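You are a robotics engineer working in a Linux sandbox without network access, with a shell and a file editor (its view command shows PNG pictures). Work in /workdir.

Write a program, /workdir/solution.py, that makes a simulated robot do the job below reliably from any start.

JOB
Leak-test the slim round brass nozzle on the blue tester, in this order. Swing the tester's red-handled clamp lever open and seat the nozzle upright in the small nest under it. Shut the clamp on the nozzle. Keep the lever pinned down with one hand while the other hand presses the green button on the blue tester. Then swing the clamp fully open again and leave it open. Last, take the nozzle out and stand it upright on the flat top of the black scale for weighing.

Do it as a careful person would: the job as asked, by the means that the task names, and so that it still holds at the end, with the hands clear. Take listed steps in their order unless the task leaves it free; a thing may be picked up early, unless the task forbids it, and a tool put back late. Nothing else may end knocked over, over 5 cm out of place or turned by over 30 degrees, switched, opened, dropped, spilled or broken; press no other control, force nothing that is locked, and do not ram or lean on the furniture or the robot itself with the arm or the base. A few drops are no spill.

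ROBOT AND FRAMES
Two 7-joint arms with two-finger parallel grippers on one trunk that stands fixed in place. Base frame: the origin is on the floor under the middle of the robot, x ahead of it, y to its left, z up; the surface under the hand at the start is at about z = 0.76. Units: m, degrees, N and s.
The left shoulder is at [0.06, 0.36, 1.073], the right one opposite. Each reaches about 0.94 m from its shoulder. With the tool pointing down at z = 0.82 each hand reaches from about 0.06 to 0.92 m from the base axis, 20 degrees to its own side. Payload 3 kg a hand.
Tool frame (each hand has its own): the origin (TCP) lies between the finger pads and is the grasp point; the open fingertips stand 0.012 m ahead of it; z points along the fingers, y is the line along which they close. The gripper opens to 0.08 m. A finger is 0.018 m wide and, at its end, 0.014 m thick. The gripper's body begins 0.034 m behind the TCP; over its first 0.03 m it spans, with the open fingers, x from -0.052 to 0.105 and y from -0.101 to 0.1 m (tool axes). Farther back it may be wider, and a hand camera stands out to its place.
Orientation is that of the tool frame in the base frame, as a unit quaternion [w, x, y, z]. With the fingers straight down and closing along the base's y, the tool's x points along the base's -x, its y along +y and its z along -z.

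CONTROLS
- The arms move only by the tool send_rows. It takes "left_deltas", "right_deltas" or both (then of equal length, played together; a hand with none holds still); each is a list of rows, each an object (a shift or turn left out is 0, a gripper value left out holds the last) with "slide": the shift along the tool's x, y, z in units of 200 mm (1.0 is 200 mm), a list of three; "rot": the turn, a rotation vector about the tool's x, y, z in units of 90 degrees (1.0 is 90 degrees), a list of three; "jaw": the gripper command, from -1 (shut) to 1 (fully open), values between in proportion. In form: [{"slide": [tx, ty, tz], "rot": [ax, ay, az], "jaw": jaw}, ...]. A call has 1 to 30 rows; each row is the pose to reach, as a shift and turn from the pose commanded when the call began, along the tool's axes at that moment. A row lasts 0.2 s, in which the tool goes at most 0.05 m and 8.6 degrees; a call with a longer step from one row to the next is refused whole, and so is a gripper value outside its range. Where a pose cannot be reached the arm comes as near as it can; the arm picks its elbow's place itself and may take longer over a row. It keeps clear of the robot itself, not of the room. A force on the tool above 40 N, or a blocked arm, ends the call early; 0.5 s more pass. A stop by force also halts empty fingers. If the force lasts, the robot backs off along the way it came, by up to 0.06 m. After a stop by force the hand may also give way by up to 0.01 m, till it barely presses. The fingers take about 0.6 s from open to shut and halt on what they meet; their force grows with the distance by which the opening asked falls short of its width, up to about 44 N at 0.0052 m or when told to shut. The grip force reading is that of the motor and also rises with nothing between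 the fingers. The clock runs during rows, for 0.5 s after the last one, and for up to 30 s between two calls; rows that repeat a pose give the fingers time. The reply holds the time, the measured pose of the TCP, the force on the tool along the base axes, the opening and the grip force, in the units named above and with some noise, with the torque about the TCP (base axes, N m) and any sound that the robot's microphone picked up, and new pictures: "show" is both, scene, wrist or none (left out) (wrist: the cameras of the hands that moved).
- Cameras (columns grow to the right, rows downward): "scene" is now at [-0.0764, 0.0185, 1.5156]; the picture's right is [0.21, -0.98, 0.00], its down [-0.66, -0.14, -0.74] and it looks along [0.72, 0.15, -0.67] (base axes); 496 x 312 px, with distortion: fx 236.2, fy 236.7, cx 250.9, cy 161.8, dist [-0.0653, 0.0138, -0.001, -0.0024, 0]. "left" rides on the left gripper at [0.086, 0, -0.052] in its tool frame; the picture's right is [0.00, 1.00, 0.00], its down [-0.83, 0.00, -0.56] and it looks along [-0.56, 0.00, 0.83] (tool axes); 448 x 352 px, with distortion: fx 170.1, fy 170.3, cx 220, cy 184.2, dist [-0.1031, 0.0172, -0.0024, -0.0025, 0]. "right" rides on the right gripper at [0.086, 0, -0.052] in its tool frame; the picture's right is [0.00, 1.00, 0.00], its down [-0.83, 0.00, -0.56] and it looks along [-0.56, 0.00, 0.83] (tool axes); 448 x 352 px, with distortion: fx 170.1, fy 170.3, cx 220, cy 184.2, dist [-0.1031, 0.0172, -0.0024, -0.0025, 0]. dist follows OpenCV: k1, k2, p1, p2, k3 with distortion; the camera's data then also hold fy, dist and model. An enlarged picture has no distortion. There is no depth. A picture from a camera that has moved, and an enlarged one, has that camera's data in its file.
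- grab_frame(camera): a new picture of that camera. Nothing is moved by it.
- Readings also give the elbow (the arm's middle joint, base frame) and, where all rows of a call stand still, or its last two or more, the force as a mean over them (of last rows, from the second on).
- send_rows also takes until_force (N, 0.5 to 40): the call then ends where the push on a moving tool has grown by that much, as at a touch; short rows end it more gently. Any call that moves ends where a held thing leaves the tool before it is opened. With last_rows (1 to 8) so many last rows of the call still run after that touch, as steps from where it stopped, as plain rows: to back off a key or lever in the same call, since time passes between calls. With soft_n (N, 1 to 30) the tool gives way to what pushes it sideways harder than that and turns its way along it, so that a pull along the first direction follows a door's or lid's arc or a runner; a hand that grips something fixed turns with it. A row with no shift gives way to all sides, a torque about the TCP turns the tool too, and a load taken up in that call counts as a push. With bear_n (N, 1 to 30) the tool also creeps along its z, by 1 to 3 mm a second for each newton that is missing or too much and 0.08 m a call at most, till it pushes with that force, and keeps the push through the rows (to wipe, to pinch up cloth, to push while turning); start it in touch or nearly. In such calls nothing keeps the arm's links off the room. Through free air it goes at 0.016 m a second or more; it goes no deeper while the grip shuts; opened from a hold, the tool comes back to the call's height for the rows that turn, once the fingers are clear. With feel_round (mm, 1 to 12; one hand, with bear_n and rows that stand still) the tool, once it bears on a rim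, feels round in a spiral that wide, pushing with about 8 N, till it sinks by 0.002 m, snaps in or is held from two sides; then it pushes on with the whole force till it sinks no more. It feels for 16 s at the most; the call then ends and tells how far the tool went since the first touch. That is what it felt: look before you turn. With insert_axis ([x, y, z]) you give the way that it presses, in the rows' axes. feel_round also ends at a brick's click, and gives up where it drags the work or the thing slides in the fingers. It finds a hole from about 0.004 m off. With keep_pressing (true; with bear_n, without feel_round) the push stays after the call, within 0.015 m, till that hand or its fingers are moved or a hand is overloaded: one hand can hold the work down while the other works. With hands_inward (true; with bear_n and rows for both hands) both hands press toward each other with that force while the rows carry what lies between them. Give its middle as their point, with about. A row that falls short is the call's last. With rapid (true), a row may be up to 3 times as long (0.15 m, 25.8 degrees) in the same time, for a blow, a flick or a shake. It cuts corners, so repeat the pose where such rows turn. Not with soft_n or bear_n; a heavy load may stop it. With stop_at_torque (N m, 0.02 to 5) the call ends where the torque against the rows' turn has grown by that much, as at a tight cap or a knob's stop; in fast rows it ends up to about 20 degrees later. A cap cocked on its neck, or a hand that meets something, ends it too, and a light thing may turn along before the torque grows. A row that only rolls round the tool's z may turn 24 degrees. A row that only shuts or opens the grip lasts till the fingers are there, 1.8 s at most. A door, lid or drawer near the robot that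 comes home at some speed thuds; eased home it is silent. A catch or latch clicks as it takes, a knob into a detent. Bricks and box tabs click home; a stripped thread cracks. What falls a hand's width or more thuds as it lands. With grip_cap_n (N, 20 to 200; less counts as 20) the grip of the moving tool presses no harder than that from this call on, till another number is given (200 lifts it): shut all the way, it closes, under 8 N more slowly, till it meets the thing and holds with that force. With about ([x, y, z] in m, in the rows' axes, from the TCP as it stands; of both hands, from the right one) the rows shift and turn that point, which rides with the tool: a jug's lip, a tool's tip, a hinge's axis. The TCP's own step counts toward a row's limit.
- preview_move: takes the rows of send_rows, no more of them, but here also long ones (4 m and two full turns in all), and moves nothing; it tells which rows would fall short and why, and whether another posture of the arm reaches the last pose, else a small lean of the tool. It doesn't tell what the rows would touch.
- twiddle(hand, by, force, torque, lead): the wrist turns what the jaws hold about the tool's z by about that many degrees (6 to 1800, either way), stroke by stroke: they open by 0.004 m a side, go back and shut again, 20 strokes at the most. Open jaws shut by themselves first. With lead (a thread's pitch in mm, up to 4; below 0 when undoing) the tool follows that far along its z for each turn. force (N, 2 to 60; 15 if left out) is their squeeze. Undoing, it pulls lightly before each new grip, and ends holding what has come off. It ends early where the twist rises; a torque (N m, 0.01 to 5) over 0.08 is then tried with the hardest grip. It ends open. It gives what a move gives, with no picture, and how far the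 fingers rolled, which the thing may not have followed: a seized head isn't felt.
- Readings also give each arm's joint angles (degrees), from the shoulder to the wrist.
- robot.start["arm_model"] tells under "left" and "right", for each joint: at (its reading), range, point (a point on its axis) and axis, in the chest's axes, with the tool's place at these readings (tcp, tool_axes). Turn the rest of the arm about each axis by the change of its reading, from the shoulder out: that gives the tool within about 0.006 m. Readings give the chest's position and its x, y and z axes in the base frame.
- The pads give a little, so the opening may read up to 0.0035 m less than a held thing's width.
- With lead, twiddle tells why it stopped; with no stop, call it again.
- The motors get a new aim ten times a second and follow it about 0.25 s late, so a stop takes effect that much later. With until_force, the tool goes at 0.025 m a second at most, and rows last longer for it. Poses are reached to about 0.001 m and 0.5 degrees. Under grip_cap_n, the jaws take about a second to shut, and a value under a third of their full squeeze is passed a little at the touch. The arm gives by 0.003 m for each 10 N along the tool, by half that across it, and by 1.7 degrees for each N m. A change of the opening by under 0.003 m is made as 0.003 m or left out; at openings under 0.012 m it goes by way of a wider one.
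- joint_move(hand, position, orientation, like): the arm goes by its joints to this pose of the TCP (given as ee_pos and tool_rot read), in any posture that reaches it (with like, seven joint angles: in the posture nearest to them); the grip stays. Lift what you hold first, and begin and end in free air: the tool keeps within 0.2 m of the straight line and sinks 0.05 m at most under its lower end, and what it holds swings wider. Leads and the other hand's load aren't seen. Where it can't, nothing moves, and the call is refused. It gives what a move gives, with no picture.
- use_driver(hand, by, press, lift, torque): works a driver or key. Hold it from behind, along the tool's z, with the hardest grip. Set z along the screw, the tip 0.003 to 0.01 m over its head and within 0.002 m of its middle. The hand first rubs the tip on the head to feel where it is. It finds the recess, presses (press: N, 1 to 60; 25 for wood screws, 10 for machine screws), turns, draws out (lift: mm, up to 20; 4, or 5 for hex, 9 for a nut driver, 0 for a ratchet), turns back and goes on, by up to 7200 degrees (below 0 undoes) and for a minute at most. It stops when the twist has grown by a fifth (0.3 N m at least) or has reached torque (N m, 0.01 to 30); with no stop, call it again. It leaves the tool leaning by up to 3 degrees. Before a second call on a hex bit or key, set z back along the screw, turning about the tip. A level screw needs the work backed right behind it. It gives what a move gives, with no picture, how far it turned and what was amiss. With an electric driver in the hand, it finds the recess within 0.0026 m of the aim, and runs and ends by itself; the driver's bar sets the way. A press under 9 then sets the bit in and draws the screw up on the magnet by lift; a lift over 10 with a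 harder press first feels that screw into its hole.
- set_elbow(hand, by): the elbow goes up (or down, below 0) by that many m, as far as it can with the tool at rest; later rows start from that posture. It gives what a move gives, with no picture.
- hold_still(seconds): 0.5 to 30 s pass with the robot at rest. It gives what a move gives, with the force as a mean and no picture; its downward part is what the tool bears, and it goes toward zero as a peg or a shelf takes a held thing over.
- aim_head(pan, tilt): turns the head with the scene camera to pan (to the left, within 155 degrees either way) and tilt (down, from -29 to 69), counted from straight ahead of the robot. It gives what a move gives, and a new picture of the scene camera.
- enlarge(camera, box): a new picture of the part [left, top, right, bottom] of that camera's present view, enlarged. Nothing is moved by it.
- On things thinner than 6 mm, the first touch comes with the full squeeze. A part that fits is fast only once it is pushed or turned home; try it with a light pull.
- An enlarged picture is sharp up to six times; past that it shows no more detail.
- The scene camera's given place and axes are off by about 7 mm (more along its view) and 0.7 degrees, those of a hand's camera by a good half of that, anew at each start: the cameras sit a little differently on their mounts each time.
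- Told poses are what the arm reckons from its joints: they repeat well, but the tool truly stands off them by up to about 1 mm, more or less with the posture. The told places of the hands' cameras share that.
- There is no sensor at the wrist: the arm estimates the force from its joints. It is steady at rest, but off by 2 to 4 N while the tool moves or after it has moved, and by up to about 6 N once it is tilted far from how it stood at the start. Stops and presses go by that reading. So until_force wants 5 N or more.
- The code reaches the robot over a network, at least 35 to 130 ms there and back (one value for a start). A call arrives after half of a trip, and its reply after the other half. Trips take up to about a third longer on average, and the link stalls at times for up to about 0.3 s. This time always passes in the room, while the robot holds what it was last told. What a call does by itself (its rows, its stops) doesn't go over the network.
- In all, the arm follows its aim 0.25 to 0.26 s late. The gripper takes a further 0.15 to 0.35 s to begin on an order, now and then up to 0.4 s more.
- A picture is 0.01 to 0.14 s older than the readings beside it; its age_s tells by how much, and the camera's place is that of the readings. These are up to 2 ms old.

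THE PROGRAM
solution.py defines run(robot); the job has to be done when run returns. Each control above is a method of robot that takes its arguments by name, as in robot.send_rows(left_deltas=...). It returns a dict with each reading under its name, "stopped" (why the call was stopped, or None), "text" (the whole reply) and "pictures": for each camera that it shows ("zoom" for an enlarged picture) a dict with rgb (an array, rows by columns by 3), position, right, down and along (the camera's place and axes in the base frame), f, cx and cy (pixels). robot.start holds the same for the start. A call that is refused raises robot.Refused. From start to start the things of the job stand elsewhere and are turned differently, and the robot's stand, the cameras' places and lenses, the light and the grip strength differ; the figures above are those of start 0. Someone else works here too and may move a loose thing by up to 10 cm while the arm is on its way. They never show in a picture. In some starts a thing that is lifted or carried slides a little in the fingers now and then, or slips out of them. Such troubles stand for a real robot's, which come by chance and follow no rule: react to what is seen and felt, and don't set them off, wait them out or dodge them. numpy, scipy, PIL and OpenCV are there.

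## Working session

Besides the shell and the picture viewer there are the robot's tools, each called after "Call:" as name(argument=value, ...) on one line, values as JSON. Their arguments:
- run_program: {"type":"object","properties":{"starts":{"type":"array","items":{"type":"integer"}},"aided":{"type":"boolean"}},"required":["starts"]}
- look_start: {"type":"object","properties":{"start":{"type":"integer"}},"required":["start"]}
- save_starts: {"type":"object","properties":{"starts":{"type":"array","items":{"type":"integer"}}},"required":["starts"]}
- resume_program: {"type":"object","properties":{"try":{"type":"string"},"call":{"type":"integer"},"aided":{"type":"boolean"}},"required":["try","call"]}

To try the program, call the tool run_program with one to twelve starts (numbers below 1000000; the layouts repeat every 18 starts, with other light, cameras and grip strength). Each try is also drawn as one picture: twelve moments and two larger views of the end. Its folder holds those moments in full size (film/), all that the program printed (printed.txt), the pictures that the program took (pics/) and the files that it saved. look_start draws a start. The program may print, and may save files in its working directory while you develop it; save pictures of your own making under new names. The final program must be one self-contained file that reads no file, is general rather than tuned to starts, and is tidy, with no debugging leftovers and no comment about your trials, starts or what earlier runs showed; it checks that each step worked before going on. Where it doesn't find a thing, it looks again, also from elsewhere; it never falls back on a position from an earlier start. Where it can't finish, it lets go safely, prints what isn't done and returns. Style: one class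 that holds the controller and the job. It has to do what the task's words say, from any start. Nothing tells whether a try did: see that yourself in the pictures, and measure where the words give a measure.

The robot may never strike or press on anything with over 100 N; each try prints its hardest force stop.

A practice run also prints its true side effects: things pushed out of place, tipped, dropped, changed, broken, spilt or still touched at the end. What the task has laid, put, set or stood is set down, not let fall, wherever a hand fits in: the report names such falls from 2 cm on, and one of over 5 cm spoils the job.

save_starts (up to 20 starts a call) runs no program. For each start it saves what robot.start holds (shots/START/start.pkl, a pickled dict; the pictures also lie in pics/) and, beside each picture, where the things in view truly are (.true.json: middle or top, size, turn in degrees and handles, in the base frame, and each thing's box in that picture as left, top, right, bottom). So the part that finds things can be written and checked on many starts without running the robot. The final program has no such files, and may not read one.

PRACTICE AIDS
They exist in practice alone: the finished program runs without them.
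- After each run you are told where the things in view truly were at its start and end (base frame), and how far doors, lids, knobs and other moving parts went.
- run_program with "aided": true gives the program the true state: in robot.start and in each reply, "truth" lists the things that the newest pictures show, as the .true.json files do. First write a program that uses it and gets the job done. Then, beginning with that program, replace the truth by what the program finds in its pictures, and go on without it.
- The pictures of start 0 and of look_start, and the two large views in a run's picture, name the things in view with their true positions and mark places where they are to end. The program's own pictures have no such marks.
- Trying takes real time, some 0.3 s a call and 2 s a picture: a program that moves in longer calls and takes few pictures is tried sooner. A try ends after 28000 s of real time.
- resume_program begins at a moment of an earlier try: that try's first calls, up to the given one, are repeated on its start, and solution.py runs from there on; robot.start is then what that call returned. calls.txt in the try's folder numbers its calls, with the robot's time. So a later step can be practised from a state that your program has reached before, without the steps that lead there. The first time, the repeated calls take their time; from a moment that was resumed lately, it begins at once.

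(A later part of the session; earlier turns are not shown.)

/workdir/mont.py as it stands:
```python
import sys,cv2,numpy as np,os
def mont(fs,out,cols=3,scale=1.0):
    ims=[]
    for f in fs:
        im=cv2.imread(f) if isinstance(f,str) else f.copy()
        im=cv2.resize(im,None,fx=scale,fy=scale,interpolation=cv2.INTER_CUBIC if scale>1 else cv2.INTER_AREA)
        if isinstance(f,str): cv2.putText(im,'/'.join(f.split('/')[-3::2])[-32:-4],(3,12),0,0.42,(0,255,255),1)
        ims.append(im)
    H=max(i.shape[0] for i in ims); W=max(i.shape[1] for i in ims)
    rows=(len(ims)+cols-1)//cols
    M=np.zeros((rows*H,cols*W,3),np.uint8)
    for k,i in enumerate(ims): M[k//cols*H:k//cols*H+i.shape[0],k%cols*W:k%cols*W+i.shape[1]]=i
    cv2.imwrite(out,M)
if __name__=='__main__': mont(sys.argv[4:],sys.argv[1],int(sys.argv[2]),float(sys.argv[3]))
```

Call:
run_program(starts=[58,59,60,61,62,63,64,65,1002,2047,3110,4515])

```text
start 58: the program ran to its end; ended at 407 s after 238 calls; force stops 0; side effects: none; picture: runs/027_start58/film.png
truly, at the start (base frame, m): leak tester clamp middle [0.632, -0.1, 0.868], turned to -0.0 degrees (shut 0.0, open 100.0); brass nozzle middle [0.422, -0.318, 0.785], turned -114.0 degrees; leak tester nest top [0.635, -0.1, 0.795], turned -90.0 degrees; leak test start button middle [0.615, -0.235, 0.808], slid to -0.0 (shut 0.0, open 0.005); parts scale pan top [0.52, 0.13, 0.778], turned -90.0 degrees; full carton left flap middle [0.472, -0.407, 0.844], turned to 258.0 degrees (shut 0.0, open 240.0); parts scale tare button middle [0.416, 0.075, 0.779], slid to -0.0 (shut 0.0, open 0.002); full carton back flap middle [0.646, -0.508, 0.84], turned to 260.0 degrees (shut 0.0, open 240.0); brass fitting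 middle [0.507, -0.474, 0.788], turned -52.0 degrees; brass fitting middle [0.543, -0.474, 0.788], turned -75.0 degrees; full carton middle [0.472, -0.508, 0.822], turned -90.0 degrees; brass fitting middle [0.472, -0.474, 0.788], turned -89.0 degrees; brass fitting middle [0.579, -0.474, 0.788], turned -38.0 degrees; brass fitting middle [0.436, -0.474, 0.788], turned -66.0 degrees; parts scale middle [0.502, 0.13, 0.769], turned -90.0 degrees; brass fitting middle [0.614, -0.474, 0.788], turned -61.0 degrees
truly, at the end (base frame, m): leak tester clamp middle [0.754, -0.1, 0.968], turned to 100.0 degrees (shut 0.0, open 100.0); brass nozzle middle [0.517, 0.131, 0.803], turned -24.0 degrees; leak tester nest top [0.635, -0.1, 0.795], turned -90.0 degrees; leak test start button middle [0.615, -0.235, 0.808], slid to -0.0 (shut 0.0, open 0.005); parts scale pan top [0.52, 0.13, 0.778], turned -90.0 degrees; full carton left flap middle [0.472, -0.407, 0.844], turned to 258.0 degrees (shut 0.0, open 240.0); full carton middle [0.472, -0.508, 0.822], turned -90.0 degrees; brass fitting middle [0.472, -0.44, 0.788], turned -62.0 degrees; brass fitting middle [0.507, -0.44, 0.788], turned -85.0 degrees; brass fitting middle [0.436, -0.44, 0.788], turned -39.0 degrees; full carton back flap middle [0.646, -0.508, 0.84], turned to 260.0 degrees (shut 0.0, open 240.0); brass fitting middle [0.543, -0.44, 0.788], turned -48.0 degrees; brass fitting middle [0.472, -0.474, 0.788], turned -89.0 degrees; brass fitting middle [0.507, -0.474, 0.788], turned -52.0 degrees; brass fitting middle [0.401, -0.44, 0.788], turned -76.0 degrees; brass fitting middle [0.436, -0.474, 0.788], turned -66.0 degrees
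truly, parts that move: leak tester clamp turns from 0 (shut) to 100 (open) degrees: -0 at the start, -0 to 100 on the way, 100 at the end; leak test start button slides from 0 (shut) to 5 (open) mm: -0 at the start, -0 to 4.7 on the way, -0 at the end; full carton left flap turns from 0 (shut) to 240 (open) degrees: 258 at the start, 258 to 258 on the way, 258 at the end; parts scale tare button slides from 0 (shut) to 2 (open) mm: -0 at the start, -0 to -0 on the way, -0 at the end; full carton back flap turns from 0 (shut) to 240 (open) degrees: 260 at the start, 260 to 260 on the way, 260 at the end; full carton right flap turns from 0 (shut) to 240 (open) degrees: 258 at the start, 258 to 258 on the way, 258 at the end; full carton front flap turns from 0 (shut) to 240 (open) degrees: 260 at the start, 260 to 260 on the way, 260 at the end; left drawer selector turns from -50 (shut) to 50 (open) degrees: 0 at the start, 0 to 0 on the way, 0 at the end
The tester shows PASS.
Done: the nozzle is tested and stands on the scale, and the clamp is open.

start 59: the program ran to its end; ended at 440 s after 274 calls; force stops 0; side effects: none; picture: runs/027_start59/film.png
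truly, at the start (base frame, m): leak tester clamp middle [0.532, -0.05, 0.868], turned to -0.0 degrees (shut 0.0, open 100.0); brass nozzle middle [0.296, -0.201, 0.785], turned -112.0 degrees; leak tester nest top [0.535, -0.05, 0.795], turned -90.0 degrees; leak test start button middle [0.515, -0.185, 0.808], slid to -0.0 (shut 0.0, open 0.005); parts scale pan top [0.497, 0.18, 0.778], turned -90.0 degrees; full carton back flap middle [0.546, -0.458, 0.84], turned to 260.0 degrees (shut 0.0, open 240.0); full carton left flap middle [0.372, -0.357, 0.844], turned to 258.0 degrees (shut 0.0, open 240.0); index table button middle [0.792, 0.01, 0.848], slid to -0.0 (shut 0.0, open 0.005); left drawer selector middle [0.79, -0.09, 0.853], turned to 0.0 degrees (shut -50.0, open 50.0); brass fitting middle [0.514, -0.39, 0.788], turned -34.0 degrees; brass fitting middle [0.479, -0.39, 0.788], turned -71.0 degrees; parts scale middle [0.479, 0.18, 0.769], turned -90.0 degrees; brass fitting middle [0.443, -0.39, 0.788], turned -48.0 degrees; brass fitting middle [0.514, -0.424, 0.788], turned -61.0 degrees; brass fitting middle [0.479, -0.424, 0.788], turned -38.0 degrees; brass fitting middle [0.443, -0.424, 0.788], turned -75.0 degrees
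truly, at the end (base frame, m): leak tester clamp middle [0.654, -0.05, 0.968], turned to 100.0 degrees (shut 0.0, open 100.0); brass nozzle middle [0.492, 0.179, 0.803], turned -105.0 degrees; leak tester nest top [0.535, -0.05, 0.795], turned -90.0 degrees; leak test start button middle [0.515, -0.185, 0.808], slid to -0.0 (shut 0.0, open 0.005); parts scale pan top [0.497, 0.18, 0.778], turned -90.0 degrees; full carton back flap middle [0.546, -0.458, 0.84], turned to 260.0 degrees (shut 0.0, open 240.0); full carton left flap middle [0.372, -0.357, 0.844], turned to 258.0 degrees (shut 0.0, open 240.0); brass fitting middle [0.479, -0.39, 0.788], turned -71.0 degrees; brass fitting middle [0.479, -0.424, 0.788], turned -38.0 degrees; brass fitting middle [0.514, -0.39, 0.788], turned -34.0 degrees; brass fitting middle [0.443, -0.39, 0.788], turned -48.0 degrees; full carton right flap middle [0.372, -0.559, 0.844], turned to 258.0 degrees (shut 0.0, open 240.0); brass fitting middle [0.514, -0.424, 0.788], turned -61.0 degrees; brass fitting middle [0.443, -0.424, 0.788], turned -75.0 degrees; full carton middle [0.372, -0.458, 0.822], turned -90.0 degrees; brass fitting middle [0.479, -0.458, 0.788], turned -65.0 degrees
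truly, parts that move: leak tester clamp turns from 0 (shut) to 100 (open) degrees: -0 at the start, -0 to 100 on the way, 100 at the end; leak test start button slides from 0 (shut) to 5 (open) mm: -0 at the start, -0 to 4.2 on the way, -0 at the end; full carton back flap turns from 0 (shut) to 240 (open) degrees: 260 at the start, 260 to 260 on the way, 260 at the end; full carton left flap turns from 0 (shut) to 240 (open) degrees: 258 at the start, 258 to 258 on the way, 258 at the end; index table button slides from 0 (shut) to 5 (open) mm: -0 at the start, -0 to -0 on the way, -0 at the end; left drawer selector turns from -50 (shut) to 50 (open) degrees: 0 at the start, 0 to 0 on the way, 0 at the end; full carton right flap turns from 0 (shut) to 240 (open) degrees: 258 at the start, 258 to 258 on the way, 258 at the end; right drawer selector turns from -50 (shut) to 50 (open) degrees: 0 at the start, 0 to 0 on the way, 0 at the end
The tester shows PASS.
Mishap: the nozzle has slid in the fingers
Done: the nozzle is tested and stands on the scale, and the clamp is open.

start 60: the program ran to its end; ended at 407 s after 239 calls; force stops 0; side effects: none; picture: runs/027_start60/film.png
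truly, at the start (base frame, m): leak tester clamp middle [0.582, -0.1, 0.868], turned to -0.0 degrees (shut 0.0, open 100.0); brass nozzle middle [0.39, -0.191, 0.785], turned 22.0 degrees; leak tester nest top [0.585, -0.1, 0.795], turned -90.0 degrees; leak test start button middle [0.565, -0.235, 0.808], slid to -0.0 (shut 0.0, open 0.005); parts scale pan top [0.507, 0.13, 0.778], turned -90.0 degrees; full carton left flap middle [0.422, -0.407, 0.844], turned to 258.0 degrees (shut 0.0, open 240.0); index table button middle [0.842, -0.04, 0.848], slid to -0.0 (shut 0.0, open 0.005); parts scale middle [0.489, 0.13, 0.769], turned -90.0 degrees; full carton back flap middle [0.596, -0.508, 0.84], turned to 260.0 degrees (shut 0.0, open 240.0)
truly, at the end (base frame, m): leak tester clamp middle [0.704, -0.1, 0.968], turned to 100.0 degrees (shut 0.0, open 100.0); brass nozzle middle [0.499, 0.137, 0.803], turned 21.0 degrees; leak tester nest top [0.585, -0.1, 0.795], turned -90.0 degrees; leak test start button middle [0.565, -0.235, 0.808], slid to -0.0 (shut 0.0, open 0.005); parts scale pan top [0.507, 0.13, 0.778], turned -90.0 degrees; full carton left flap middle [0.422, -0.407, 0.844], turned to 258.0 degrees (shut 0.0, open 240.0); full carton back flap middle [0.596, -0.508, 0.84], turned to 260.0 degrees (shut 0.0, open 240.0); brass fitting middle [0.493, -0.44, 0.788], turned -48.0 degrees; brass fitting middle [0.457, -0.44, 0.788], turned -85.0 degrees; brass fitting middle [0.529, -0.44, 0.788], turned -71.0 degrees; full carton middle [0.422, -0.508, 0.822], turned -90.0 degrees; brass fitting middle [0.422, -0.44, 0.788], turned -62.0 degrees; brass fitting middle [0.493, -0.474, 0.788], turned -75.0 degrees; brass fitting middle [0.457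, -0.474, 0.788], turned -52.0 degrees; brass fitting middle [0.529, -0.474, 0.788], turned -38.0 degrees; brass fitting middle [0.564, -0.44, 0.788], turned -34.0 degrees
truly, parts that move: leak tester clamp turns from 0 (shut) to 100 (open) degrees: -0 at the start, -0 to 100 on the way, 100 at the end; leak test start button slides from 0 (shut) to 5 (open) mm: -0 at the start, -0 to 4.2 on the way, -0 at the end; full carton left flap turns from 0 (shut) to 240 (open) degrees: 258 at the start, 258 to 258 on the way, 258 at the end; index table button slides from 0 (shut) to 5 (open) mm: -0 at the start, -0 to -0 on the way, -0 at the end; full carton back flap turns from 0 (shut) to 240 (open) degrees: 260 at the start, 260 to 260 on the way, 260 at the end; full carton right flap turns from 0 (shut) to 240 (open) degrees: 258 at the start, 258 to 258 on the way, 258 at the end; left drawer selector turns from -50 (shut) to 50 (open) degrees: 0 at the start, 0 to 0 on the way, 0 at the end; right drawer selector turns from -50 (shut) to 50 (open) degrees: 0 at the start, 0 to 0 on the way, 0 at the end
The tester shows PASS.
Done: the nozzle is tested and stands on the scale, and the clamp is open.

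start 61: the program ran to its end; ended at 430 s after 270 calls; force stops 0; side effects: none; picture: runs/027_start61/film.png
truly, at the start (base frame, m): leak tester clamp middle [0.582, 0.0, 0.868], turned to -0.0 degrees (shut 0.0, open 100.0); brass nozzle middle [0.277, -0.231, 0.785], turned 101.0 degrees; leak tester nest top [0.585, 0.0, 0.795], turned -90.0 degrees; leak test start button middle [0.565, -0.135, 0.808], slid to -0.0 (shut 0.0, open 0.005); parts scale pan top [0.605, 0.23, 0.778], turned -90.0 degrees; full carton left flap middle [0.422, -0.307, 0.844], turned to 258.0 degrees (shut 0.0, open 240.0); full carton back flap middle [0.596, -0.408, 0.84], turned to 260.0 degrees (shut 0.0, open 240.0); brass fitting middle [0.529, -0.34, 0.788], turned -71.0 degrees; brass fitting middle [0.493, -0.34, 0.788], turned -48.0 degrees; brass fitting middle [0.564, -0.34, 0.788], turned -34.0 degrees; brass fitting middle [0.457, -0.34, 0.788], turned -85.0 degrees; brass fitting middle [0.529, -0.374, 0.788], turned -38.0 degrees; brass fitting middle [0.493, -0.374, 0.788], turned -75.0 degrees; brass fitting middle [0.422, -0.34, 0.788], turned -62.0 degrees; brass fitting middle [0.564, -0.374, 0.788], turned -61.0 degrees; brass fitting middle [0.457, -0.374, 0.788], turned -52.0 degrees
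truly, at the end (base frame, m): leak tester clamp middle [0.704, 0.0, 0.968], turned to 100.0 degrees (shut 0.0, open 100.0); brass nozzle middle [0.597, 0.228, 0.803], turned 167.0 degrees; leak tester nest top [0.585, 0.0, 0.795], turned -90.0 degrees; leak test start button middle [0.565, -0.135, 0.808], slid to -0.0 (shut 0.0, open 0.005); parts scale pan top [0.605, 0.23, 0.778], turned -90.0 degrees; full carton left flap middle [0.422, -0.307, 0.844], turned to 258.0 degrees (shut 0.0, open 240.0); full carton back flap middle [0.596, -0.408, 0.84], turned to 260.0 degrees (shut 0.0, open 240.0); full carton right flap middle [0.422, -0.509, 0.844], turned to 258.0 degrees (shut 0.0, open 240.0); full carton middle [0.422, -0.408, 0.822], turned -90.0 degrees; cardboard divider middle [0.422, -0.408, 0.792], turned -90.0 degrees; brass fitting middle [0.493, -0.374, 0.788], turned -75.0 degrees; brass fitting middle [0.493, -0.408, 0.788], turned -42.0 degrees; brass fitting middle [0.457, -0.374, 0.788], turned -52.0 degrees; brass fitting middle [0.457, -0.408, 0.788], turned -79.0 degrees; brass fitting middle [0.529, -0.374, 0.788], turned -38.0 degrees; brass fitting middle [0.493, -0.34, 0.788], turned -48.0 degrees
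truly, parts that move: leak tester clamp turns from 0 (shut) to 100 (open) degrees: -0 at the start, -0 to 100 on the way, 100 at the end; leak test start button slides from 0 (shut) to 5 (open) mm: -0 at the start, -0 to 4.6 on the way, -0 at the end; full carton left flap turns from 0 (shut) to 240 (open) degrees: 258 at the start, 258 to 258 on the way, 258 at the end; full carton back flap turns from 0 (shut) to 240 (open) degrees: 260 at the start, 260 to 260 on the way, 260 at the end; full carton right flap turns from 0 (shut) to 240 (open) degrees: 258 at the start, 258 to 258 on the way, 258 at the end; left drawer selector turns from -50 (shut) to 50 (open) degrees: 0 at the start, 0 to 0 on the way, 0 at the end; right drawer selector turns from -50 (shut) to 50 (open) degrees: 0 at the start, 0 to 0 on the way, 0 at the end; index table button slides from 0 (shut) to 5 (open) mm: -0 at the start, -0 to -0 on the way, -0 at the end
Mishap: the nozzle has slid in the fingers
The tester shows PASS.
Done: the nozzle is tested and stands on the scale, and the clamp is open.

start 62: the program ran to its end; ended at 365 s after 235 calls; force stops 0; side effects: none; picture: runs/027_start62/film.png
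truly, at the start (base frame, m): leak tester clamp middle [0.632, 0.0, 0.868], turned to -0.0 degrees (shut 0.0, open 100.0); brass nozzle middle [0.447, -0.157, 0.785], turned -85.0 degrees; leak tester nest top [0.635, 0.0, 0.795], turned -90.0 degrees; leak test start button middle [0.615, -0.135, 0.808], slid to -0.0 (shut 0.0, open 0.005); parts scale pan top [0.554, 0.23, 0.778], turned -90.0 degrees; full carton left flap middle [0.472, -0.307, 0.844], turned to 258.0 degrees (shut 0.0, open 240.0); parts scale middle [0.536, 0.23, 0.769], turned -90.0 degrees; parts scale tare button middle [0.45, 0.175, 0.779], slid to -0.0 (shut 0.0, open 0.002)
truly, at the end (base frame, m): leak tester clamp middle [0.754, 0.0, 0.968], turned to 100.0 degrees (shut 0.0, open 100.0); brass nozzle middle [0.544, 0.231, 0.803], turned -85.0 degrees; leak tester nest top [0.635, 0.0, 0.795], turned -90.0 degrees; leak test start button middle [0.615, -0.135, 0.808], slid to -0.0 (shut 0.0, open 0.005); parts scale pan top [0.554, 0.23, 0.778], turned -90.0 degrees; full carton left flap middle [0.472, -0.307, 0.844], turned to 258.0 degrees (shut 0.0, open 240.0); full carton right flap middle [0.472, -0.509, 0.844], turned to 258.0 degrees (shut 0.0, open 240.0); full carton middle [0.472, -0.408, 0.822], turned -90.0 degrees; full carton back flap middle [0.646, -0.408, 0.84], turned to 260.0 degrees (shut 0.0, open 240.0); cardboard divider middle [0.472, -0.408, 0.792], turned -90.0 degrees; full carton front flap middle [0.298, -0.408, 0.84], turned to 260.0 degrees (shut 0.0, open 240.0); brass fitting middle [0.472, -0.374, 0.788], turned -89.0 degrees; brass fitting middle [0.472, -0.408, 0.788], turned -56.0 degrees; brass fitting middle [0.508, -0.374, 0.788], turned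 -52.0 degrees; brass fitting middle [0.508, -0.408, 0.788], turned -79.0 degrees; brass fitting middle [0.436, -0.374, 0.788], turned -66.0 degrees
truly, parts that move: leak tester clamp turns from 0 (shut) to 100 (open) degrees: -0 at the start, -0 to 100 on the way, 100 at the end; leak test start button slides from 0 (shut) to 5 (open) mm: -0 at the start, -0 to 4.2 on the way, -0 at the end; full carton left flap turns from 0 (shut) to 240 (open) degrees: 258 at the start, 258 to 258 on the way, 258 at the end; parts scale tare button slides from 0 (shut) to 2 (open) mm: -0 at the start, -0 to -0 on the way, -0 at the end; full carton right flap turns from 0 (shut) to 240 (open) degrees: 258 at the start, 258 to 258 on the way, 258 at the end; full carton back flap turns from 0 (shut) to 240 (open) degrees: 260 at the start, 260 to 260 on the way, 260 at the end; full carton front flap turns from 0 (shut) to 240 (open) degrees: 260 at the start, 260 to 260 on the way, 260 at the end; left drawer selector turns from -50 (shut) to 50 (open) degrees: 0 at the start, 0 to 0 on the way, 0 at the end
The tester shows PASS.
Done: the nozzle is tested and stands on the scale, and the clamp is open.

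start 63: the program ran to its end; ended at 444 s after 275 calls; force stops 0; side effects: none; picture: runs/027_start63/film.png
truly, at the start (base frame, m): leak tester clamp middle [0.532, -0.1, 0.868], turned to -0.0 degrees (shut 0.0, open 100.0); brass nozzle middle [0.311, -0.283, 0.785], turned -94.0 degrees; leak tester nest top [0.535, -0.1, 0.795], turned -90.0 degrees; leak test start button middle [0.515, -0.235, 0.808], slid to -0.0 (shut 0.0, open 0.005); parts scale pan top [0.553, 0.13, 0.778], turned -90.0 degrees; full carton back flap middle [0.546, -0.508, 0.84], turned to 260.0 degrees (shut 0.0, open 240.0); full carton left flap middle [0.372, -0.407, 0.844], turned to 258.0 degrees (shut 0.0, open 240.0); index table button middle [0.792, -0.04, 0.848], slid to -0.0 (shut 0.0, open 0.005); left shuttle selector middle [0.79, -0.39, 0.853], turned to 50.0 degrees (shut -50.0, open 50.0); brass fitting middle [0.514, -0.44, 0.788], turned -34.0 degrees; brass fitting middle [0.479, -0.44, 0.788], turned -71.0 degrees; brass fitting middle [0.514, -0.474, 0.788], turned -61.0 degrees; brass fitting middle [0.479, -0.474, 0.788], turned -38.0 degrees; brass fitting middle [0.443, -0.44, 0.788], turned -48.0 degrees; brass fitting middle [0.514, -0.508, 0.788], turned -88.0 degrees
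truly, at the end (base frame, m): leak tester clamp middle [0.654, -0.1, 0.968], turned to 100.0 degrees (shut 0.0, open 100.0); brass nozzle middle [0.546, 0.133, 0.803], turned -105.0 degrees; leak tester nest top [0.535, -0.1, 0.795], turned -90.0 degrees; leak test start button middle [0.515, -0.235, 0.808], slid to -0.0 (shut 0.0, open 0.005); parts scale pan top [0.553, 0.13, 0.778], turned -90.0 degrees; full carton left flap middle [0.372, -0.407, 0.844], turned to 258.0 degrees (shut 0.0, open 240.0); full carton back flap middle [0.546, -0.508, 0.84], turned to 260.0 degrees (shut 0.0, open 240.0); brass fitting middle [0.479, -0.44, 0.788], turned -71.0 degrees; brass fitting middle [0.514, -0.44, 0.788], turned -34.0 degrees; brass fitting middle [0.443, -0.44, 0.788], turned -48.0 degrees; brass fitting middle [0.479, -0.474, 0.788], turned -38.0 degrees; brass fitting middle [0.408, -0.44, 0.788], turned -85.0 degrees; brass fitting middle [0.514, -0.474, 0.788], turned -61.0 degrees; brass fitting middle [0.443, -0.474, 0.788], turned -75.0 degrees; brass fitting middle [0.408, -0.474, 0.788], turned -52.0 degrees; full carton middle [0.372, -0.508, 0.822], turned -90.0 degrees
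truly, parts that move: leak tester clamp turns from 0 (shut) to 100 (open) degrees: -0 at the start, -0 to 100 on the way, 100 at the end; leak test start button slides from 0 (shut) to 5 (open) mm: -0 at the start, -0 to 4.4 on the way, -0 at the end; full carton back flap turns from 0 (shut) to 240 (open) degrees: 260 at the start, 260 to 260 on the way, 260 at the end; full carton left flap turns from 0 (shut) to 240 (open) degrees: 258 at the start, 258 to 258 on the way, 258 at the end; index table button slides from 0 (shut) to 5 (open) mm: -0 at the start, -0 to -0 on the way, -0 at the end; left shuttle selector turns from -50 (shut) to 50 (open) degrees: 50 at the start, 50 to 50 on the way, 50 at the end; left drawer selector turns from -50 (shut) to 50 (open) degrees: 0 at the start, 0 to 0 on the way, 0 at the end; right drawer selector turns from -50 (shut) to 50 (open) degrees: 0 at the start, 0 to 0 on the way, 0 at the end
The tester shows PASS.
Mishap: the right arm stopped: stopped in row 6 (right hand): the held thing left the tool; the commanded pose is now the measured one
Done: the nozzle is tested and stands on the scale, and the clamp is open.

start 64: the program ran to its end; ended at 382 s after 239 calls; force stops 0; side effects: none; picture: runs/027_start64/film.png
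truly, at the start (base frame, m): leak tester clamp middle [0.582, -0.05, 0.868], turned to -0.0 degrees (shut 0.0, open 100.0); brass nozzle middle [0.305, -0.135, 0.785], turned -82.0 degrees; leak tester nest top [0.585, -0.05, 0.795], turned -90.0 degrees; leak test start button middle [0.565, -0.185, 0.808], slid to -0.0 (shut 0.0, open 0.005); parts scale pan top [0.638, 0.227, 0.778], turned -90.0 degrees; full carton left flap middle [0.422, -0.357, 0.844], turned to 258.0 degrees (shut 0.0, open 240.0); full carton back flap middle [0.596, -0.458, 0.84], turned to 260.0 degrees (shut 0.0, open 240.0)
truly, at the end (base frame, m): leak tester clamp middle [0.704, -0.05, 0.968], turned to 100.0 degrees (shut 0.0, open 100.0); brass nozzle middle [0.63, 0.22, 0.803], turned -81.0 degrees; leak tester nest top [0.585, -0.05, 0.795], turned -90.0 degrees; leak test start button middle [0.565, -0.185, 0.808], slid to -0.0 (shut 0.0, open 0.005); parts scale pan top [0.638, 0.227, 0.778], turned -90.0 degrees; full carton left flap middle [0.422, -0.357, 0.844], turned to 258.0 degrees (shut 0.0, open 240.0); full carton back flap middle [0.596, -0.458, 0.84], turned to 260.0 degrees (shut 0.0, open 240.0); full carton right flap middle [0.422, -0.559, 0.844], turned to 258.0 degrees (shut 0.0, open 240.0); full carton middle [0.422, -0.458, 0.822], turned -90.0 degrees; brass fitting middle [0.493, -0.39, 0.788], turned -48.0 degrees; brass fitting middle [0.457, -0.39, 0.788], turned -85.0 degrees; brass fitting middle [0.493, -0.424, 0.788], turned -75.0 degrees; brass fitting middle [0.457, -0.424, 0.788], turned -52.0 degrees; brass fitting middle [0.529, -0.39, 0.788], turned -71.0 degrees; brass fitting middle [0.422, -0.39, 0.788], turned -62.0 degrees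; brass fitting middle [0.529, -0.424, 0.788], turned -38.0 degrees
truly, parts that move: leak tester clamp turns from 0 (shut) to 100 (open) degrees: -0 at the start, -0 to 100 on the way, 100 at the end; leak test start button slides from 0 (shut) to 5 (open) mm: -0 at the start, -0 to 4.2 on the way, -0 at the end; full carton left flap turns from 0 (shut) to 240 (open) degrees: 258 at the start, 258 to 258 on the way, 258 at the end; full carton back flap turns from 0 (shut) to 240 (open) degrees: 260 at the start, 260 to 260 on the way, 260 at the end; parts scale tare button slides from 0 (shut) to 2 (open) mm: -0 at the start, -0 to -0 on the way, -0 at the end; full carton right flap turns from 0 (shut) to 240 (open) degrees: 258 at the start, 258 to 258 on the way, 258 at the end; left drawer selector turns from -50 (shut) to 50 (open) degrees: 0 at the start, 0 to 0 on the way, 0 at the end; right drawer selector turns from -50 (shut) to 50 (open) degrees: 0 at the start, 0 to 0 on the way, 0 at the end
The tester shows PASS.
Done: the nozzle is tested and stands on the scale, and the clamp is open.

start 65: the program ran to its end; ended at 431 s after 274 calls; force stops 0; side effects: none; picture: runs/027_start65/film.png
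truly, at the start (base frame, m): leak tester clamp middle [0.532, -0.05, 0.868], turned to -0.0 degrees (shut 0.0, open 100.0); brass nozzle middle [0.302, -0.085, 0.785], turned -21.0 degrees; leak tester nest top [0.535, -0.05, 0.795], turned -90.0 degrees; leak test start button middle [0.515, -0.185, 0.808], slid to -0.0 (shut 0.0, open 0.005); parts scale pan top [0.542, 0.18, 0.778], turned -90.0 degrees; parts scale tare button middle [0.438, 0.125, 0.779], slid to -0.0 (shut 0.0, open 0.002); parts scale middle [0.524, 0.18, 0.769], turned -90.0 degrees; full carton left flap middle [0.372, -0.357, 0.844], turned to 258.0 degrees (shut 0.0, open 240.0); index table button middle [0.792, 0.01, 0.848], slid to -0.0 (shut 0.0, open 0.005); left drawer selector middle [0.79, -0.09, 0.853], turned to 0.0 degrees (shut -50.0, open 50.0)
truly, at the end (base frame, m): leak tester clamp middle [0.654, -0.05, 0.968], turned to 100.0 degrees (shut 0.0, open 100.0); brass nozzle middle [0.537, 0.183, 0.803], turned -15.0 degrees; leak tester nest top [0.535, -0.05, 0.795], turned -90.0 degrees; leak test start button middle [0.515, -0.185, 0.808], slid to -0.0 (shut 0.0, open 0.005); parts scale pan top [0.542, 0.18, 0.778], turned -90.0 degrees; full carton back flap middle [0.546, -0.458, 0.84], turned to 260.0 degrees (shut 0.0, open 240.0); full carton left flap middle [0.372, -0.357, 0.844], turned to 258.0 degrees (shut 0.0, open 240.0); brass fitting middle [0.479, -0.39, 0.788], turned -71.0 degrees; brass fitting middle [0.514, -0.39, 0.788], turned -34.0 degrees; brass fitting middle [0.479, -0.424, 0.788], turned -38.0 degrees; brass fitting middle [0.443, -0.39, 0.788], turned -48.0 degrees; full carton right flap middle [0.372, -0.559, 0.844], turned to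 258.0 degrees (shut 0.0, open 240.0); brass fitting middle [0.514, -0.424, 0.788], turned -61.0 degrees; brass fitting middle [0.443, -0.424, 0.788], turned -75.0 degrees; full carton middle [0.372, -0.458, 0.822], turned -90.0 degrees; brass fitting middle [0.479, -0.458, 0.788], turned -65.0 degrees
truly, parts that move: leak tester clamp turns from 0 (shut) to 100 (open) degrees: -0 at the start, -0 to 100 on the way, 100 at the end; leak test start button slides from 0 (shut) to 5 (open) mm: -0 at the start, -0 to 4.7 on the way, -0 at the end; parts scale tare button slides from 0 (shut) to 2 (open) mm: -0 at the start, -0 to -0 on the way, -0 at the end; full carton left flap turns from 0 (shut) to 240 (open) degrees: 258 at the start, 258 to 258 on the way, 258 at the end; index table button slides from 0 (shut) to 5 (open) mm: -0 at the start, -0 to -0 on the way, -0 at the end; left drawer selector turns from -50 (shut) to 50 (open) degrees: 0 at the start, 0 to 0 on the way, 0 at the end; full carton back flap turns from 0 (shut) to 240 (open) degrees: 260 at the start, 260 to 260 on the way, 260 at the end; full carton right flap turns from 0 (shut) to 240 (open) degrees: 258 at the start, 258 to 258 on the way, 258 at the end
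Mishap: the nozzle has slid in the fingers
The tester shows PASS.
Done: the nozzle is tested and stands on the scale, and the clamp is open.

start 1002: the program ran to its end; ended at 372 s after 237 calls; force stops 0; side effects: none; picture: runs/027_start1002/film.png
truly, at the start (base frame, m): leak tester clamp middle [0.532, -0.05, 0.868], turned to -0.0 degrees (shut 0.0, open 100.0); brass nozzle middle [0.234, -0.091, 0.785], turned -6.0 degrees; leak tester nest top [0.535, -0.05, 0.795], turned -90.0 degrees; leak test start button middle [0.515, -0.185, 0.808], slid to -0.0 (shut 0.0, open 0.005); parts scale pan top [0.462, 0.18, 0.778], turned -90.0 degrees; parts scale middle [0.444, 0.18, 0.769], turned -90.0 degrees; full carton left flap middle [0.372, -0.357, 0.844], turned to 258.0 degrees (shut 0.0, open 240.0); full carton back flap middle [0.546, -0.458, 0.84], turned to 260.0 degrees (shut 0.0, open 240.0); parts scale tare button middle [0.358, 0.125, 0.779], slid to -0.0 (shut 0.0, open 0.002); index table button middle [0.792, 0.01, 0.848], slid to -0.0 (shut 0.0, open 0.005)
truly, at the end (base frame, m): leak tester clamp middle [0.654, -0.05, 0.968], turned to 100.0 degrees (shut 0.0, open 100.0); brass nozzle middle [0.459, 0.187, 0.803], turned -7.0 degrees; leak tester nest top [0.535, -0.05, 0.795], turned -90.0 degrees; leak test start button middle [0.515, -0.185, 0.808], slid to -0.0 (shut 0.0, open 0.005); parts scale pan top [0.462, 0.18, 0.778], turned -90.0 degrees; full carton back flap middle [0.546, -0.458, 0.84], turned to 260.0 degrees (shut 0.0, open 240.0); full carton left flap middle [0.372, -0.357, 0.844], turned to 258.0 degrees (shut 0.0, open 240.0); brass fitting middle [0.479, -0.39, 0.788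], turned -71.0 degrees; brass fitting middle [0.479, -0.424, 0.788], turned -38.0 degrees; brass fitting middle [0.514, -0.39, 0.788], turned -34.0 degrees; brass fitting middle [0.443, -0.39, 0.788], turned -48.0 degrees; full carton right flap middle [0.372, -0.559, 0.844], turned to 258.0 degrees (shut 0.0, open 240.0); brass fitting middle [0.514, -0.424, 0.788], turned -61.0 degrees; brass fitting middle [0.443, -0.424, 0.788], turned -75.0 degrees; full carton middle [0.372, -0.458, 0.822], turned -90.0 degrees; brass fitting middle [0.479, -0.458, 0.788], turned -65.0 degrees
truly, parts that move: leak tester clamp turns from 0 (shut) to 100 (open) degrees: -0 at the start, -0 to 100 on the way, 100 at the end; leak test start button slides from 0 (shut) to 5 (open) mm: -0 at the start, -0 to 4.3 on the way, -0 at the end; full carton left flap turns from 0 (shut) to 240 (open) degrees: 258 at the start, 258 to 258 on the way, 258 at the end; full carton back flap turns from 0 (shut) to 240 (open) degrees: 260 at the start, 260 to 260 on the way, 260 at the end; parts scale tare button slides from 0 (shut) to 2 (open) mm: -0 at the start, -0 to -0 on the way, -0 at the end; index table button slides from 0 (shut) to 5 (open) mm: -0 at the start, -0 to -0 on the way, -0 at the end; full carton right flap turns from 0 (shut) to 240 (open) degrees: 258 at the start, 258 to 258 on the way, 258 at the end; right drawer selector turns from -50 (shut) to 50 (open) degrees: 0 at the start, 0 to 0 on the way, 0 at the end
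The tester shows PASS.
Done: the nozzle is tested and stands on the scale, and the clamp is open.

start 2047: the program ran to its end; ended at 386 s after 236 calls; force stops 0; side effects: none; picture: runs/027_start2047/film.png
truly, at the start (base frame, m): leak tester clamp middle [0.582, 0.0, 0.868], turned to -0.0 degrees (shut 0.0, open 100.0); brass nozzle middle [0.258, 0.164, 0.785], turned 106.0 degrees; leak tester nest top [0.585, 0.0, 0.795], turned -90.0 degrees; leak test start button middle [0.565, -0.135, 0.808], slid to -0.0 (shut 0.0, open 0.005); parts scale pan top [0.468, 0.23, 0.778], turned -90.0 degrees; full carton back flap middle [0.596, -0.408, 0.84], turned to 260.0 degrees (shut 0.0, open 240.0); full carton left flap middle [0.422, -0.307, 0.844], turned to 258.0 degrees (shut 0.0, open 240.0); brass fitting middle [0.564, -0.34, 0.788], turned -34.0 degrees
truly, at the end (base frame, m): leak tester clamp middle [0.704, 0.0, 0.968], turned to 100.0 degrees (shut 0.0, open 100.0); brass nozzle middle [0.464, 0.231, 0.803], turned 105.0 degrees; leak tester nest top [0.585, 0.0, 0.795], turned -90.0 degrees; leak test start button middle [0.565, -0.135, 0.808], slid to -0.0 (shut 0.0, open 0.005); parts scale pan top [0.468, 0.23, 0.778], turned -90.0 degrees; full carton left flap middle [0.422, -0.307, 0.844], turned to 258.0 degrees (shut 0.0, open 240.0); full carton back flap middle [0.596, -0.408, 0.84], turned to 260.0 degrees (shut 0.0, open 240.0); full carton right flap middle [0.422, -0.509, 0.844], turned to 258.0 degrees (shut 0.0, open 240.0); full carton middle [0.422, -0.408, 0.822], turned -90.0 degrees; cardboard divider middle [0.422, -0.408, 0.792], turned -90.0 degrees; brass fitting middle [0.493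, -0.374, 0.788], turned -75.0 degrees; brass fitting middle [0.493, -0.408, 0.788], turned -42.0 degrees; brass fitting middle [0.458, -0.374, 0.788], turned -52.0 degrees; brass fitting middle [0.458, -0.408, 0.788], turned -79.0 degrees; brass fitting middle [0.529, -0.374, 0.788], turned -38.0 degrees; brass fitting middle [0.493, -0.34, 0.788], turned -48.0 degrees
truly, parts that move: leak tester clamp turns from 0 (shut) to 100 (open) degrees: -0 at the start, -0 to 100 on the way, 100 at the end; leak test start button slides from 0 (shut) to 5 (open) mm: -0 at the start, -0 to 4.3 on the way, -0 at the end; full carton back flap turns from 0 (shut) to 240 (open) degrees: 260 at the start, 260 to 260 on the way, 260 at the end; full carton left flap turns from 0 (shut) to 240 (open) degrees: 258 at the start, 258 to 258 on the way, 258 at the end; parts scale tare button slides from 0 (shut) to 2 (open) mm: -0 at the start, -0 to -0 on the way, -0 at the end; full carton right flap turns from 0 (shut) to 240 (open) degrees: 258 at the start, 258 to 258 on the way, 258 at the end; left drawer selector turns from -50 (shut) to 50 (open) degrees: 0 at the start, 0 to 0 on the way, 0 at the end; right drawer selector turns from -50 (shut) to 50 (open) degrees: 0 at the start, 0 to 0 on the way, 0 at the end
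The tester shows PASS.
Done: the nozzle is tested and stands on the scale, and the clamp is open.

start 3110: the program ran to its end; ended at 398 s after 239 calls; force stops 0; side effects: none; picture: runs/027_start3110/film.png
truly, at the start (base frame, m): leak tester clamp middle [0.582, -0.05, 0.868], turned to -0.0 degrees (shut 0.0, open 100.0); brass nozzle middle [0.415, -0.06, 0.785], turned 102.0 degrees; leak tester nest top [0.585, -0.05, 0.795], turned -90.0 degrees; leak test start button middle [0.565, -0.185, 0.808], slid to -0.0 (shut 0.0, open 0.005); parts scale pan top [0.528, 0.18, 0.778], turned -90.0 degrees; full carton left flap middle [0.422, -0.357, 0.844], turned to 258.0 degrees (shut 0.0, open 240.0); full carton back flap middle [0.596, -0.458, 0.84], turned to 260.0 degrees (shut 0.0, open 240.0); brass fitting middle [0.493, -0.424, 0.788], turned -75.0 degrees; brass fitting middle [0.458, -0.424, 0.788], turned -52.0 degrees; full carton middle [0.422, -0.458, 0.822], turned -90.0 degrees
truly, at the end (base frame, m): leak tester clamp middle [0.704, -0.05, 0.968], turned to 100.0 degrees (shut 0.0, open 100.0); brass nozzle middle [0.521, 0.184, 0.803], turned 103.0 degrees; leak tester nest top [0.585, -0.05, 0.795], turned -90.0 degrees; leak test start button middle [0.565, -0.185, 0.808], slid to -0.0 (shut 0.0, open 0.005); parts scale pan top [0.528, 0.18, 0.778], turned -90.0 degrees; full carton left flap middle [0.422, -0.357, 0.844], turned to 258.0 degrees (shut 0.0, open 240.0); full carton back flap middle [0.596, -0.458, 0.84], turned to 260.0 degrees (shut 0.0, open 240.0); full carton right flap middle [0.422, -0.559, 0.844], turned to 258.0 degrees (shut 0.0, open 240.0); full carton middle [0.422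, -0.458, 0.822], turned -90.0 degrees; brass fitting middle [0.493, -0.39, 0.788], turned -48.0 degrees; brass fitting middle [0.458, -0.39, 0.788], turned -85.0 degrees; brass fitting middle [0.493, -0.424, 0.788], turned -75.0 degrees; brass fitting middle [0.458, -0.424, 0.788], turned -52.0 degrees; brass fitting middle [0.529, -0.39, 0.788], turned -71.0 degrees; brass fitting middle [0.422, -0.39, 0.788], turned -62.0 degrees; brass fitting middle [0.529, -0.424, 0.788], turned -38.0 degrees
truly, parts that move: leak tester clamp turns from 0 (shut) to 100 (open) degrees: -0 at the start, -0 to 100 on the way, 100 at the end; leak test start button slides from 0 (shut) to 5 (open) mm: -0 at the start, -0 to 4.3 on the way, -0 at the end; full carton left flap turns from 0 (shut) to 240 (open) degrees: 258 at the start, 258 to 258 on the way, 258 at the end; full carton back flap turns from 0 (shut) to 240 (open) degrees: 260 at the start, 260 to 260 on the way, 260 at the end; full carton right flap turns from 0 (shut) to 240 (open) degrees: 258 at the start, 258 to 258 on the way, 258 at the end; left drawer selector turns from -50 (shut) to 50 (open) degrees: 0 at the start, 0 to 0 on the way, 0 at the end; right drawer selector turns from -50 (shut) to 50 (open) degrees: 0 at the start, 0 to 0 on the way, 0 at the end; index table button slides from 0 (shut) to 5 (open) mm: -0 at the start, -0 to -0 on the way, -0 at the end
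The tester shows PASS.
Done: the nozzle is tested and stands on the scale, and the clamp is open.

start 4515: the program ran to its end; ended at 414 s after 269 calls; force stops 0; side effects: none; picture: runs/027_start4515/film.png
truly, at the start (base frame, m): leak tester clamp middle [0.632, 0.0, 0.868], turned to -0.0 degrees (shut 0.0, open 100.0); brass nozzle middle [0.32, -0.005, 0.785], turned -93.0 degrees; leak tester nest top [0.635, 0.0, 0.795], turned -90.0 degrees; leak test start button middle [0.615, -0.135, 0.808], slid to -0.0 (shut 0.0, open 0.005); parts scale pan top [0.568, 0.23, 0.778], turned -90.0 degrees; full carton left flap middle [0.472, -0.307, 0.844], turned to 258.0 degrees (shut 0.0, open 240.0); parts scale middle [0.55, 0.23, 0.769], turned -90.0 degrees; parts scale tare button middle [0.464, 0.175, 0.779], slid to -0.0 (shut 0.0, open 0.002); full carton back flap middle [0.646, -0.408, 0.84], turned to 260.0 degrees (shut 0.0, open 240.0)
truly, at the end (base frame, m): leak tester clamp middle [0.754, 0.0, 0.968], turned to 100.0 degrees (shut 0.0, open 100.0); brass nozzle middle [0.563, 0.228, 0.803], turned -38.0 degrees; leak tester nest top [0.635, 0.0, 0.795], turned -90.0 degrees; leak test start button middle [0.615, -0.135, 0.808], slid to -0.0 (shut 0.0, open 0.005); parts scale pan top [0.568, 0.23, 0.778], turned -90.0 degrees; full carton left flap middle [0.472, -0.307, 0.844], turned to 258.0 degrees (shut 0.0, open 240.0); full carton right flap middle [0.472, -0.509, 0.844], turned to 258.0 degrees (shut 0.0, open 240.0); full carton middle [0.472, -0.408, 0.822], turned -90.0 degrees; full carton back flap middle [0.646, -0.408, 0.84], turned to 260.0 degrees (shut 0.0, open 240.0); cardboard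 divider middle [0.472, -0.408, 0.792], turned -90.0 degrees; full carton front flap middle [0.298, -0.408, 0.84], turned to 260.0 degrees (shut 0.0, open 240.0); brass fitting middle [0.472, -0.374, 0.788], turned -89.0 degrees; brass fitting middle [0.472, -0.408, 0.788], turned -56.0 degrees; brass fitting middle [0.507, -0.374, 0.788], turned -52.0 degrees; brass fitting middle [0.507, -0.408, 0.788], turned -79.0 degrees; brass fitting middle [0.436, -0.374, 0.788], turned -66.0 degrees
truly, parts that move: leak tester clamp turns from 0 (shut) to 100 (open) degrees: -0 at the start, -0 to 100 on the way, 100 at the end; leak test start button slides from 0 (shut) to 5 (open) mm: -0 at the start, -0 to 4.2 on the way, -0 at the end; full carton left flap turns from 0 (shut) to 240 (open) degrees: 258 at the start, 258 to 258 on the way, 258 at the end; parts scale tare button slides from 0 (shut) to 2 (open) mm: -0 at the start, -0 to -0 on the way, -0 at the end; full carton back flap turns from 0 (shut) to 240 (open) degrees: 260 at the start, 260 to 260 on the way, 260 at the end; full carton right flap turns from 0 (shut) to 240 (open) degrees: 258 at the start, 258 to 258 on the way, 258 at the end; full carton front flap turns from 0 (shut) to 240 (open) degrees: 260 at the start, 260 to 260 on the way, 260 at the end; right drawer selector turns from -50 (shut) to 50 (open) degrees: 0 at the start, 0 to 0 on the way, 0 at the end
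The tester shows PASS.
Mishap: the nozzle has slid in the fingers
Done: the nozzle is tested and stands on the scale, and the clamp is open.
```

```bash
cd /workdir && ls runs/027_start63 runs/027_start63/pics | head -20; ls runs/027_start63/pics | tail -62 | tr '\n' ' '; sed -n '195,278p' runs/027_start63/calls.txt | cut -c1-110
```

```text
runs/027_start63:
calls.txt
film
film.png
pics
printed.txt
solution.py

runs/027_start63/pics:
000_left.json
000_left.png
000_right.json
000_right.png
000_scene.json
000_scene.png
006_scene.json
006_scene.png
007_scene.json
007_scene.png
008_zoom.json
246_zoom.json 246_zoom.png 254_scene.json 254_scene.png 255_scene.json 255_scene.png 256_scene.json 256_scene.png 257_zoom.json 257_zoom.png 260_right.json 260_right.png 261_zoom.json 261_zoom.png 264_right.json 264_right.png 265_zoom.json 265_zoom.png 272_right.json 272_right.png 273_zoom.json 273_zoom.png 275_right.json 275_right.png 276_zoom.json 276_zoom.png 278_right.json 278_right.png 279_zoom.json 279_zoom.png 281_right.json 281_right.png 282_zoom.json 282_zoom.png 284_right.json 284_right.png 285_zoom.json 285_zoom.png 287_right.json 287_right.png 288_zoom.json 288_zoom.png 290_right.json 290_right.png 291_zoom.json 291_zoom.png 301_left.json 301_left.png 302_zoom.json 302_zoom.png 305_left.json 305_left.png 306_zoom.json 306_zoom.png 309_scene.json 309_scene.png 310_scene.json 310_scene.png 311_scene.json 311_scene.png 312_zoom.json 312_zoom.png 195 343.7 s send_rows
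196 343.8 s grab_frame
197 343.9 s enlarge
198 345.1 s preview_move
199 346.6 s send_rows
200 346.7 s grab_frame
201 346.8 s enlarge
202 348.6 s preview_move
203 349.6 s send_rows
204 351.1 s send_rows
205 354.1 s send_rows
206 356.0 s send_rows
207 356.1 s grab_frame
208 356.1 s enlarge
209 358.4 s send_rows
210 358.4 s grab_frame
211 358.5 s enlarge
212 361.1 s send_rows
213 362.5 s send_rows
214 364.5 s send_rows
215 365.8 s send_rows
216 368.0 s send_rows
217 373.0 s send_rows
218 373.8 s joint_move
219 373.9 s grab_frame
220 373.9 s grab_frame
221 375.0 s grab_frame
222 375.1 s enlarge
223 376.2 s preview_move
224 381.8 s send_rows
225 381.9 s grab_frame
226 381.9 s enlarge
227 384.0 s preview_move
228 387.4 s send_rows
229 387.5 s grab_frame
230 387.6 s enlarge
231 389.5 s preview_move
232 390.5 s send_rows
233 394.3 s send_rows
234 397.3 s send_rows
235 398.8 s send_rows
236 398.9 s grab_frame
237 399.0 s enlarge
238 401.2 s send_rows
239 401.3 s grab_frame
240 401.3 s enlarge
241 403.3 s send_rows
242 403.4 s grab_frame
243 403.4 s enlarge
244 406.7 s send_rows
245 406.7 s grab_frame
246 406.8 s enlarge
247 410.0 s send_rows
248 410.1 s grab_frame
249 410.2 s enlarge
250 412.6 s send_rows
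251 412.6 s grab_frame
252 412.7 s enlarge
253 418.1 s send_rows
254 418.1 s grab_frame
255 418.2 s enlarge
256 420.7 s send_rows
257 422.1 s send_rows
258 424.1 s send_rows
259 424.3 s preview_move
260 429.7 s send_rows
261 430.6 s joint_move
262 430.6 s preview_move
263 434.2 s send_rows
264 434.3 s grab_frame
265 434.4 s enlarge
266 435.5 s preview_move
267 437.1 s send_rows
268 437.1 s grab_frame
269 437.2 s enlarge
270 442.0 s send_rows
271 442.8 s joint_move
272 442.9 s grab_frame
273 442.9 s grab_frame
274 444.0 s grab_frame
275 444.0 s enlarge
```

View /workdir/runs/027_start63/film.png

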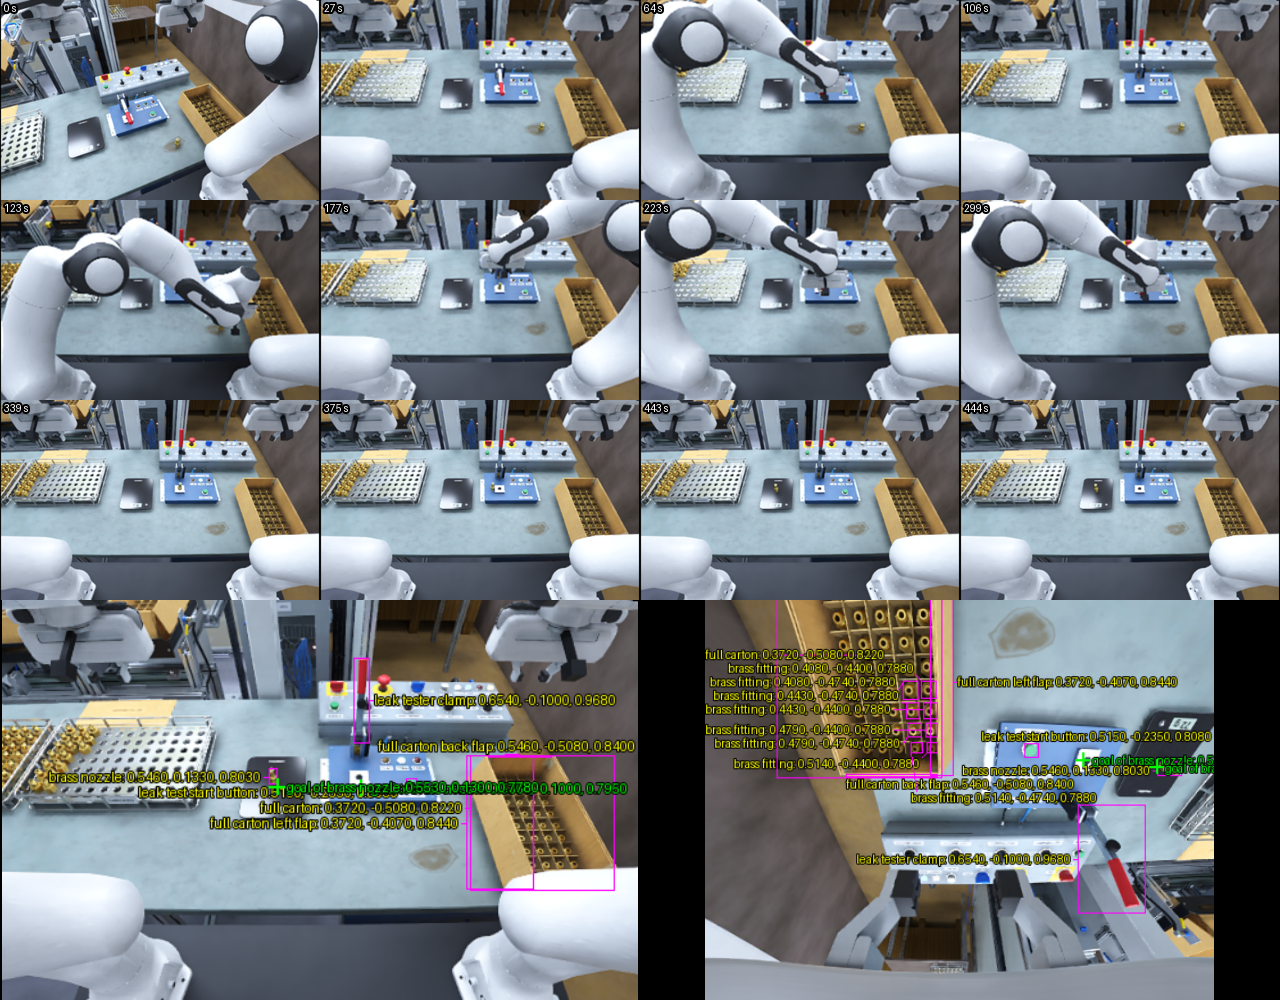

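```bash
cd /workdir && python - <<'E'
import cv2,glob,numpy as np
from mont import mont
def lab(f,t,s=300):
    im=cv2.imread(f); im=cv2.resize(im,(s,s),interpolation=cv2.INTER_AREA); cv2.putText(im,t,(3,18),0,0.6,(0,255,255),2); return im
d='runs/027_start63/pics/'
mont([lab(d+n+'_zoom.png',n) for n in ('246','257','261','265')],'pics/a.png',4,1.0)
ims=[]
for r in sorted(glob.glob('runs/027_start*')):
    ims.append(lab(sorted(glob.glob(r+'/pics/*_zoom.png'))[-1],r.split('start')[1],200))
mont(ims,'pics/b.png',6,1.0)
E
```

```text
(no output)
```

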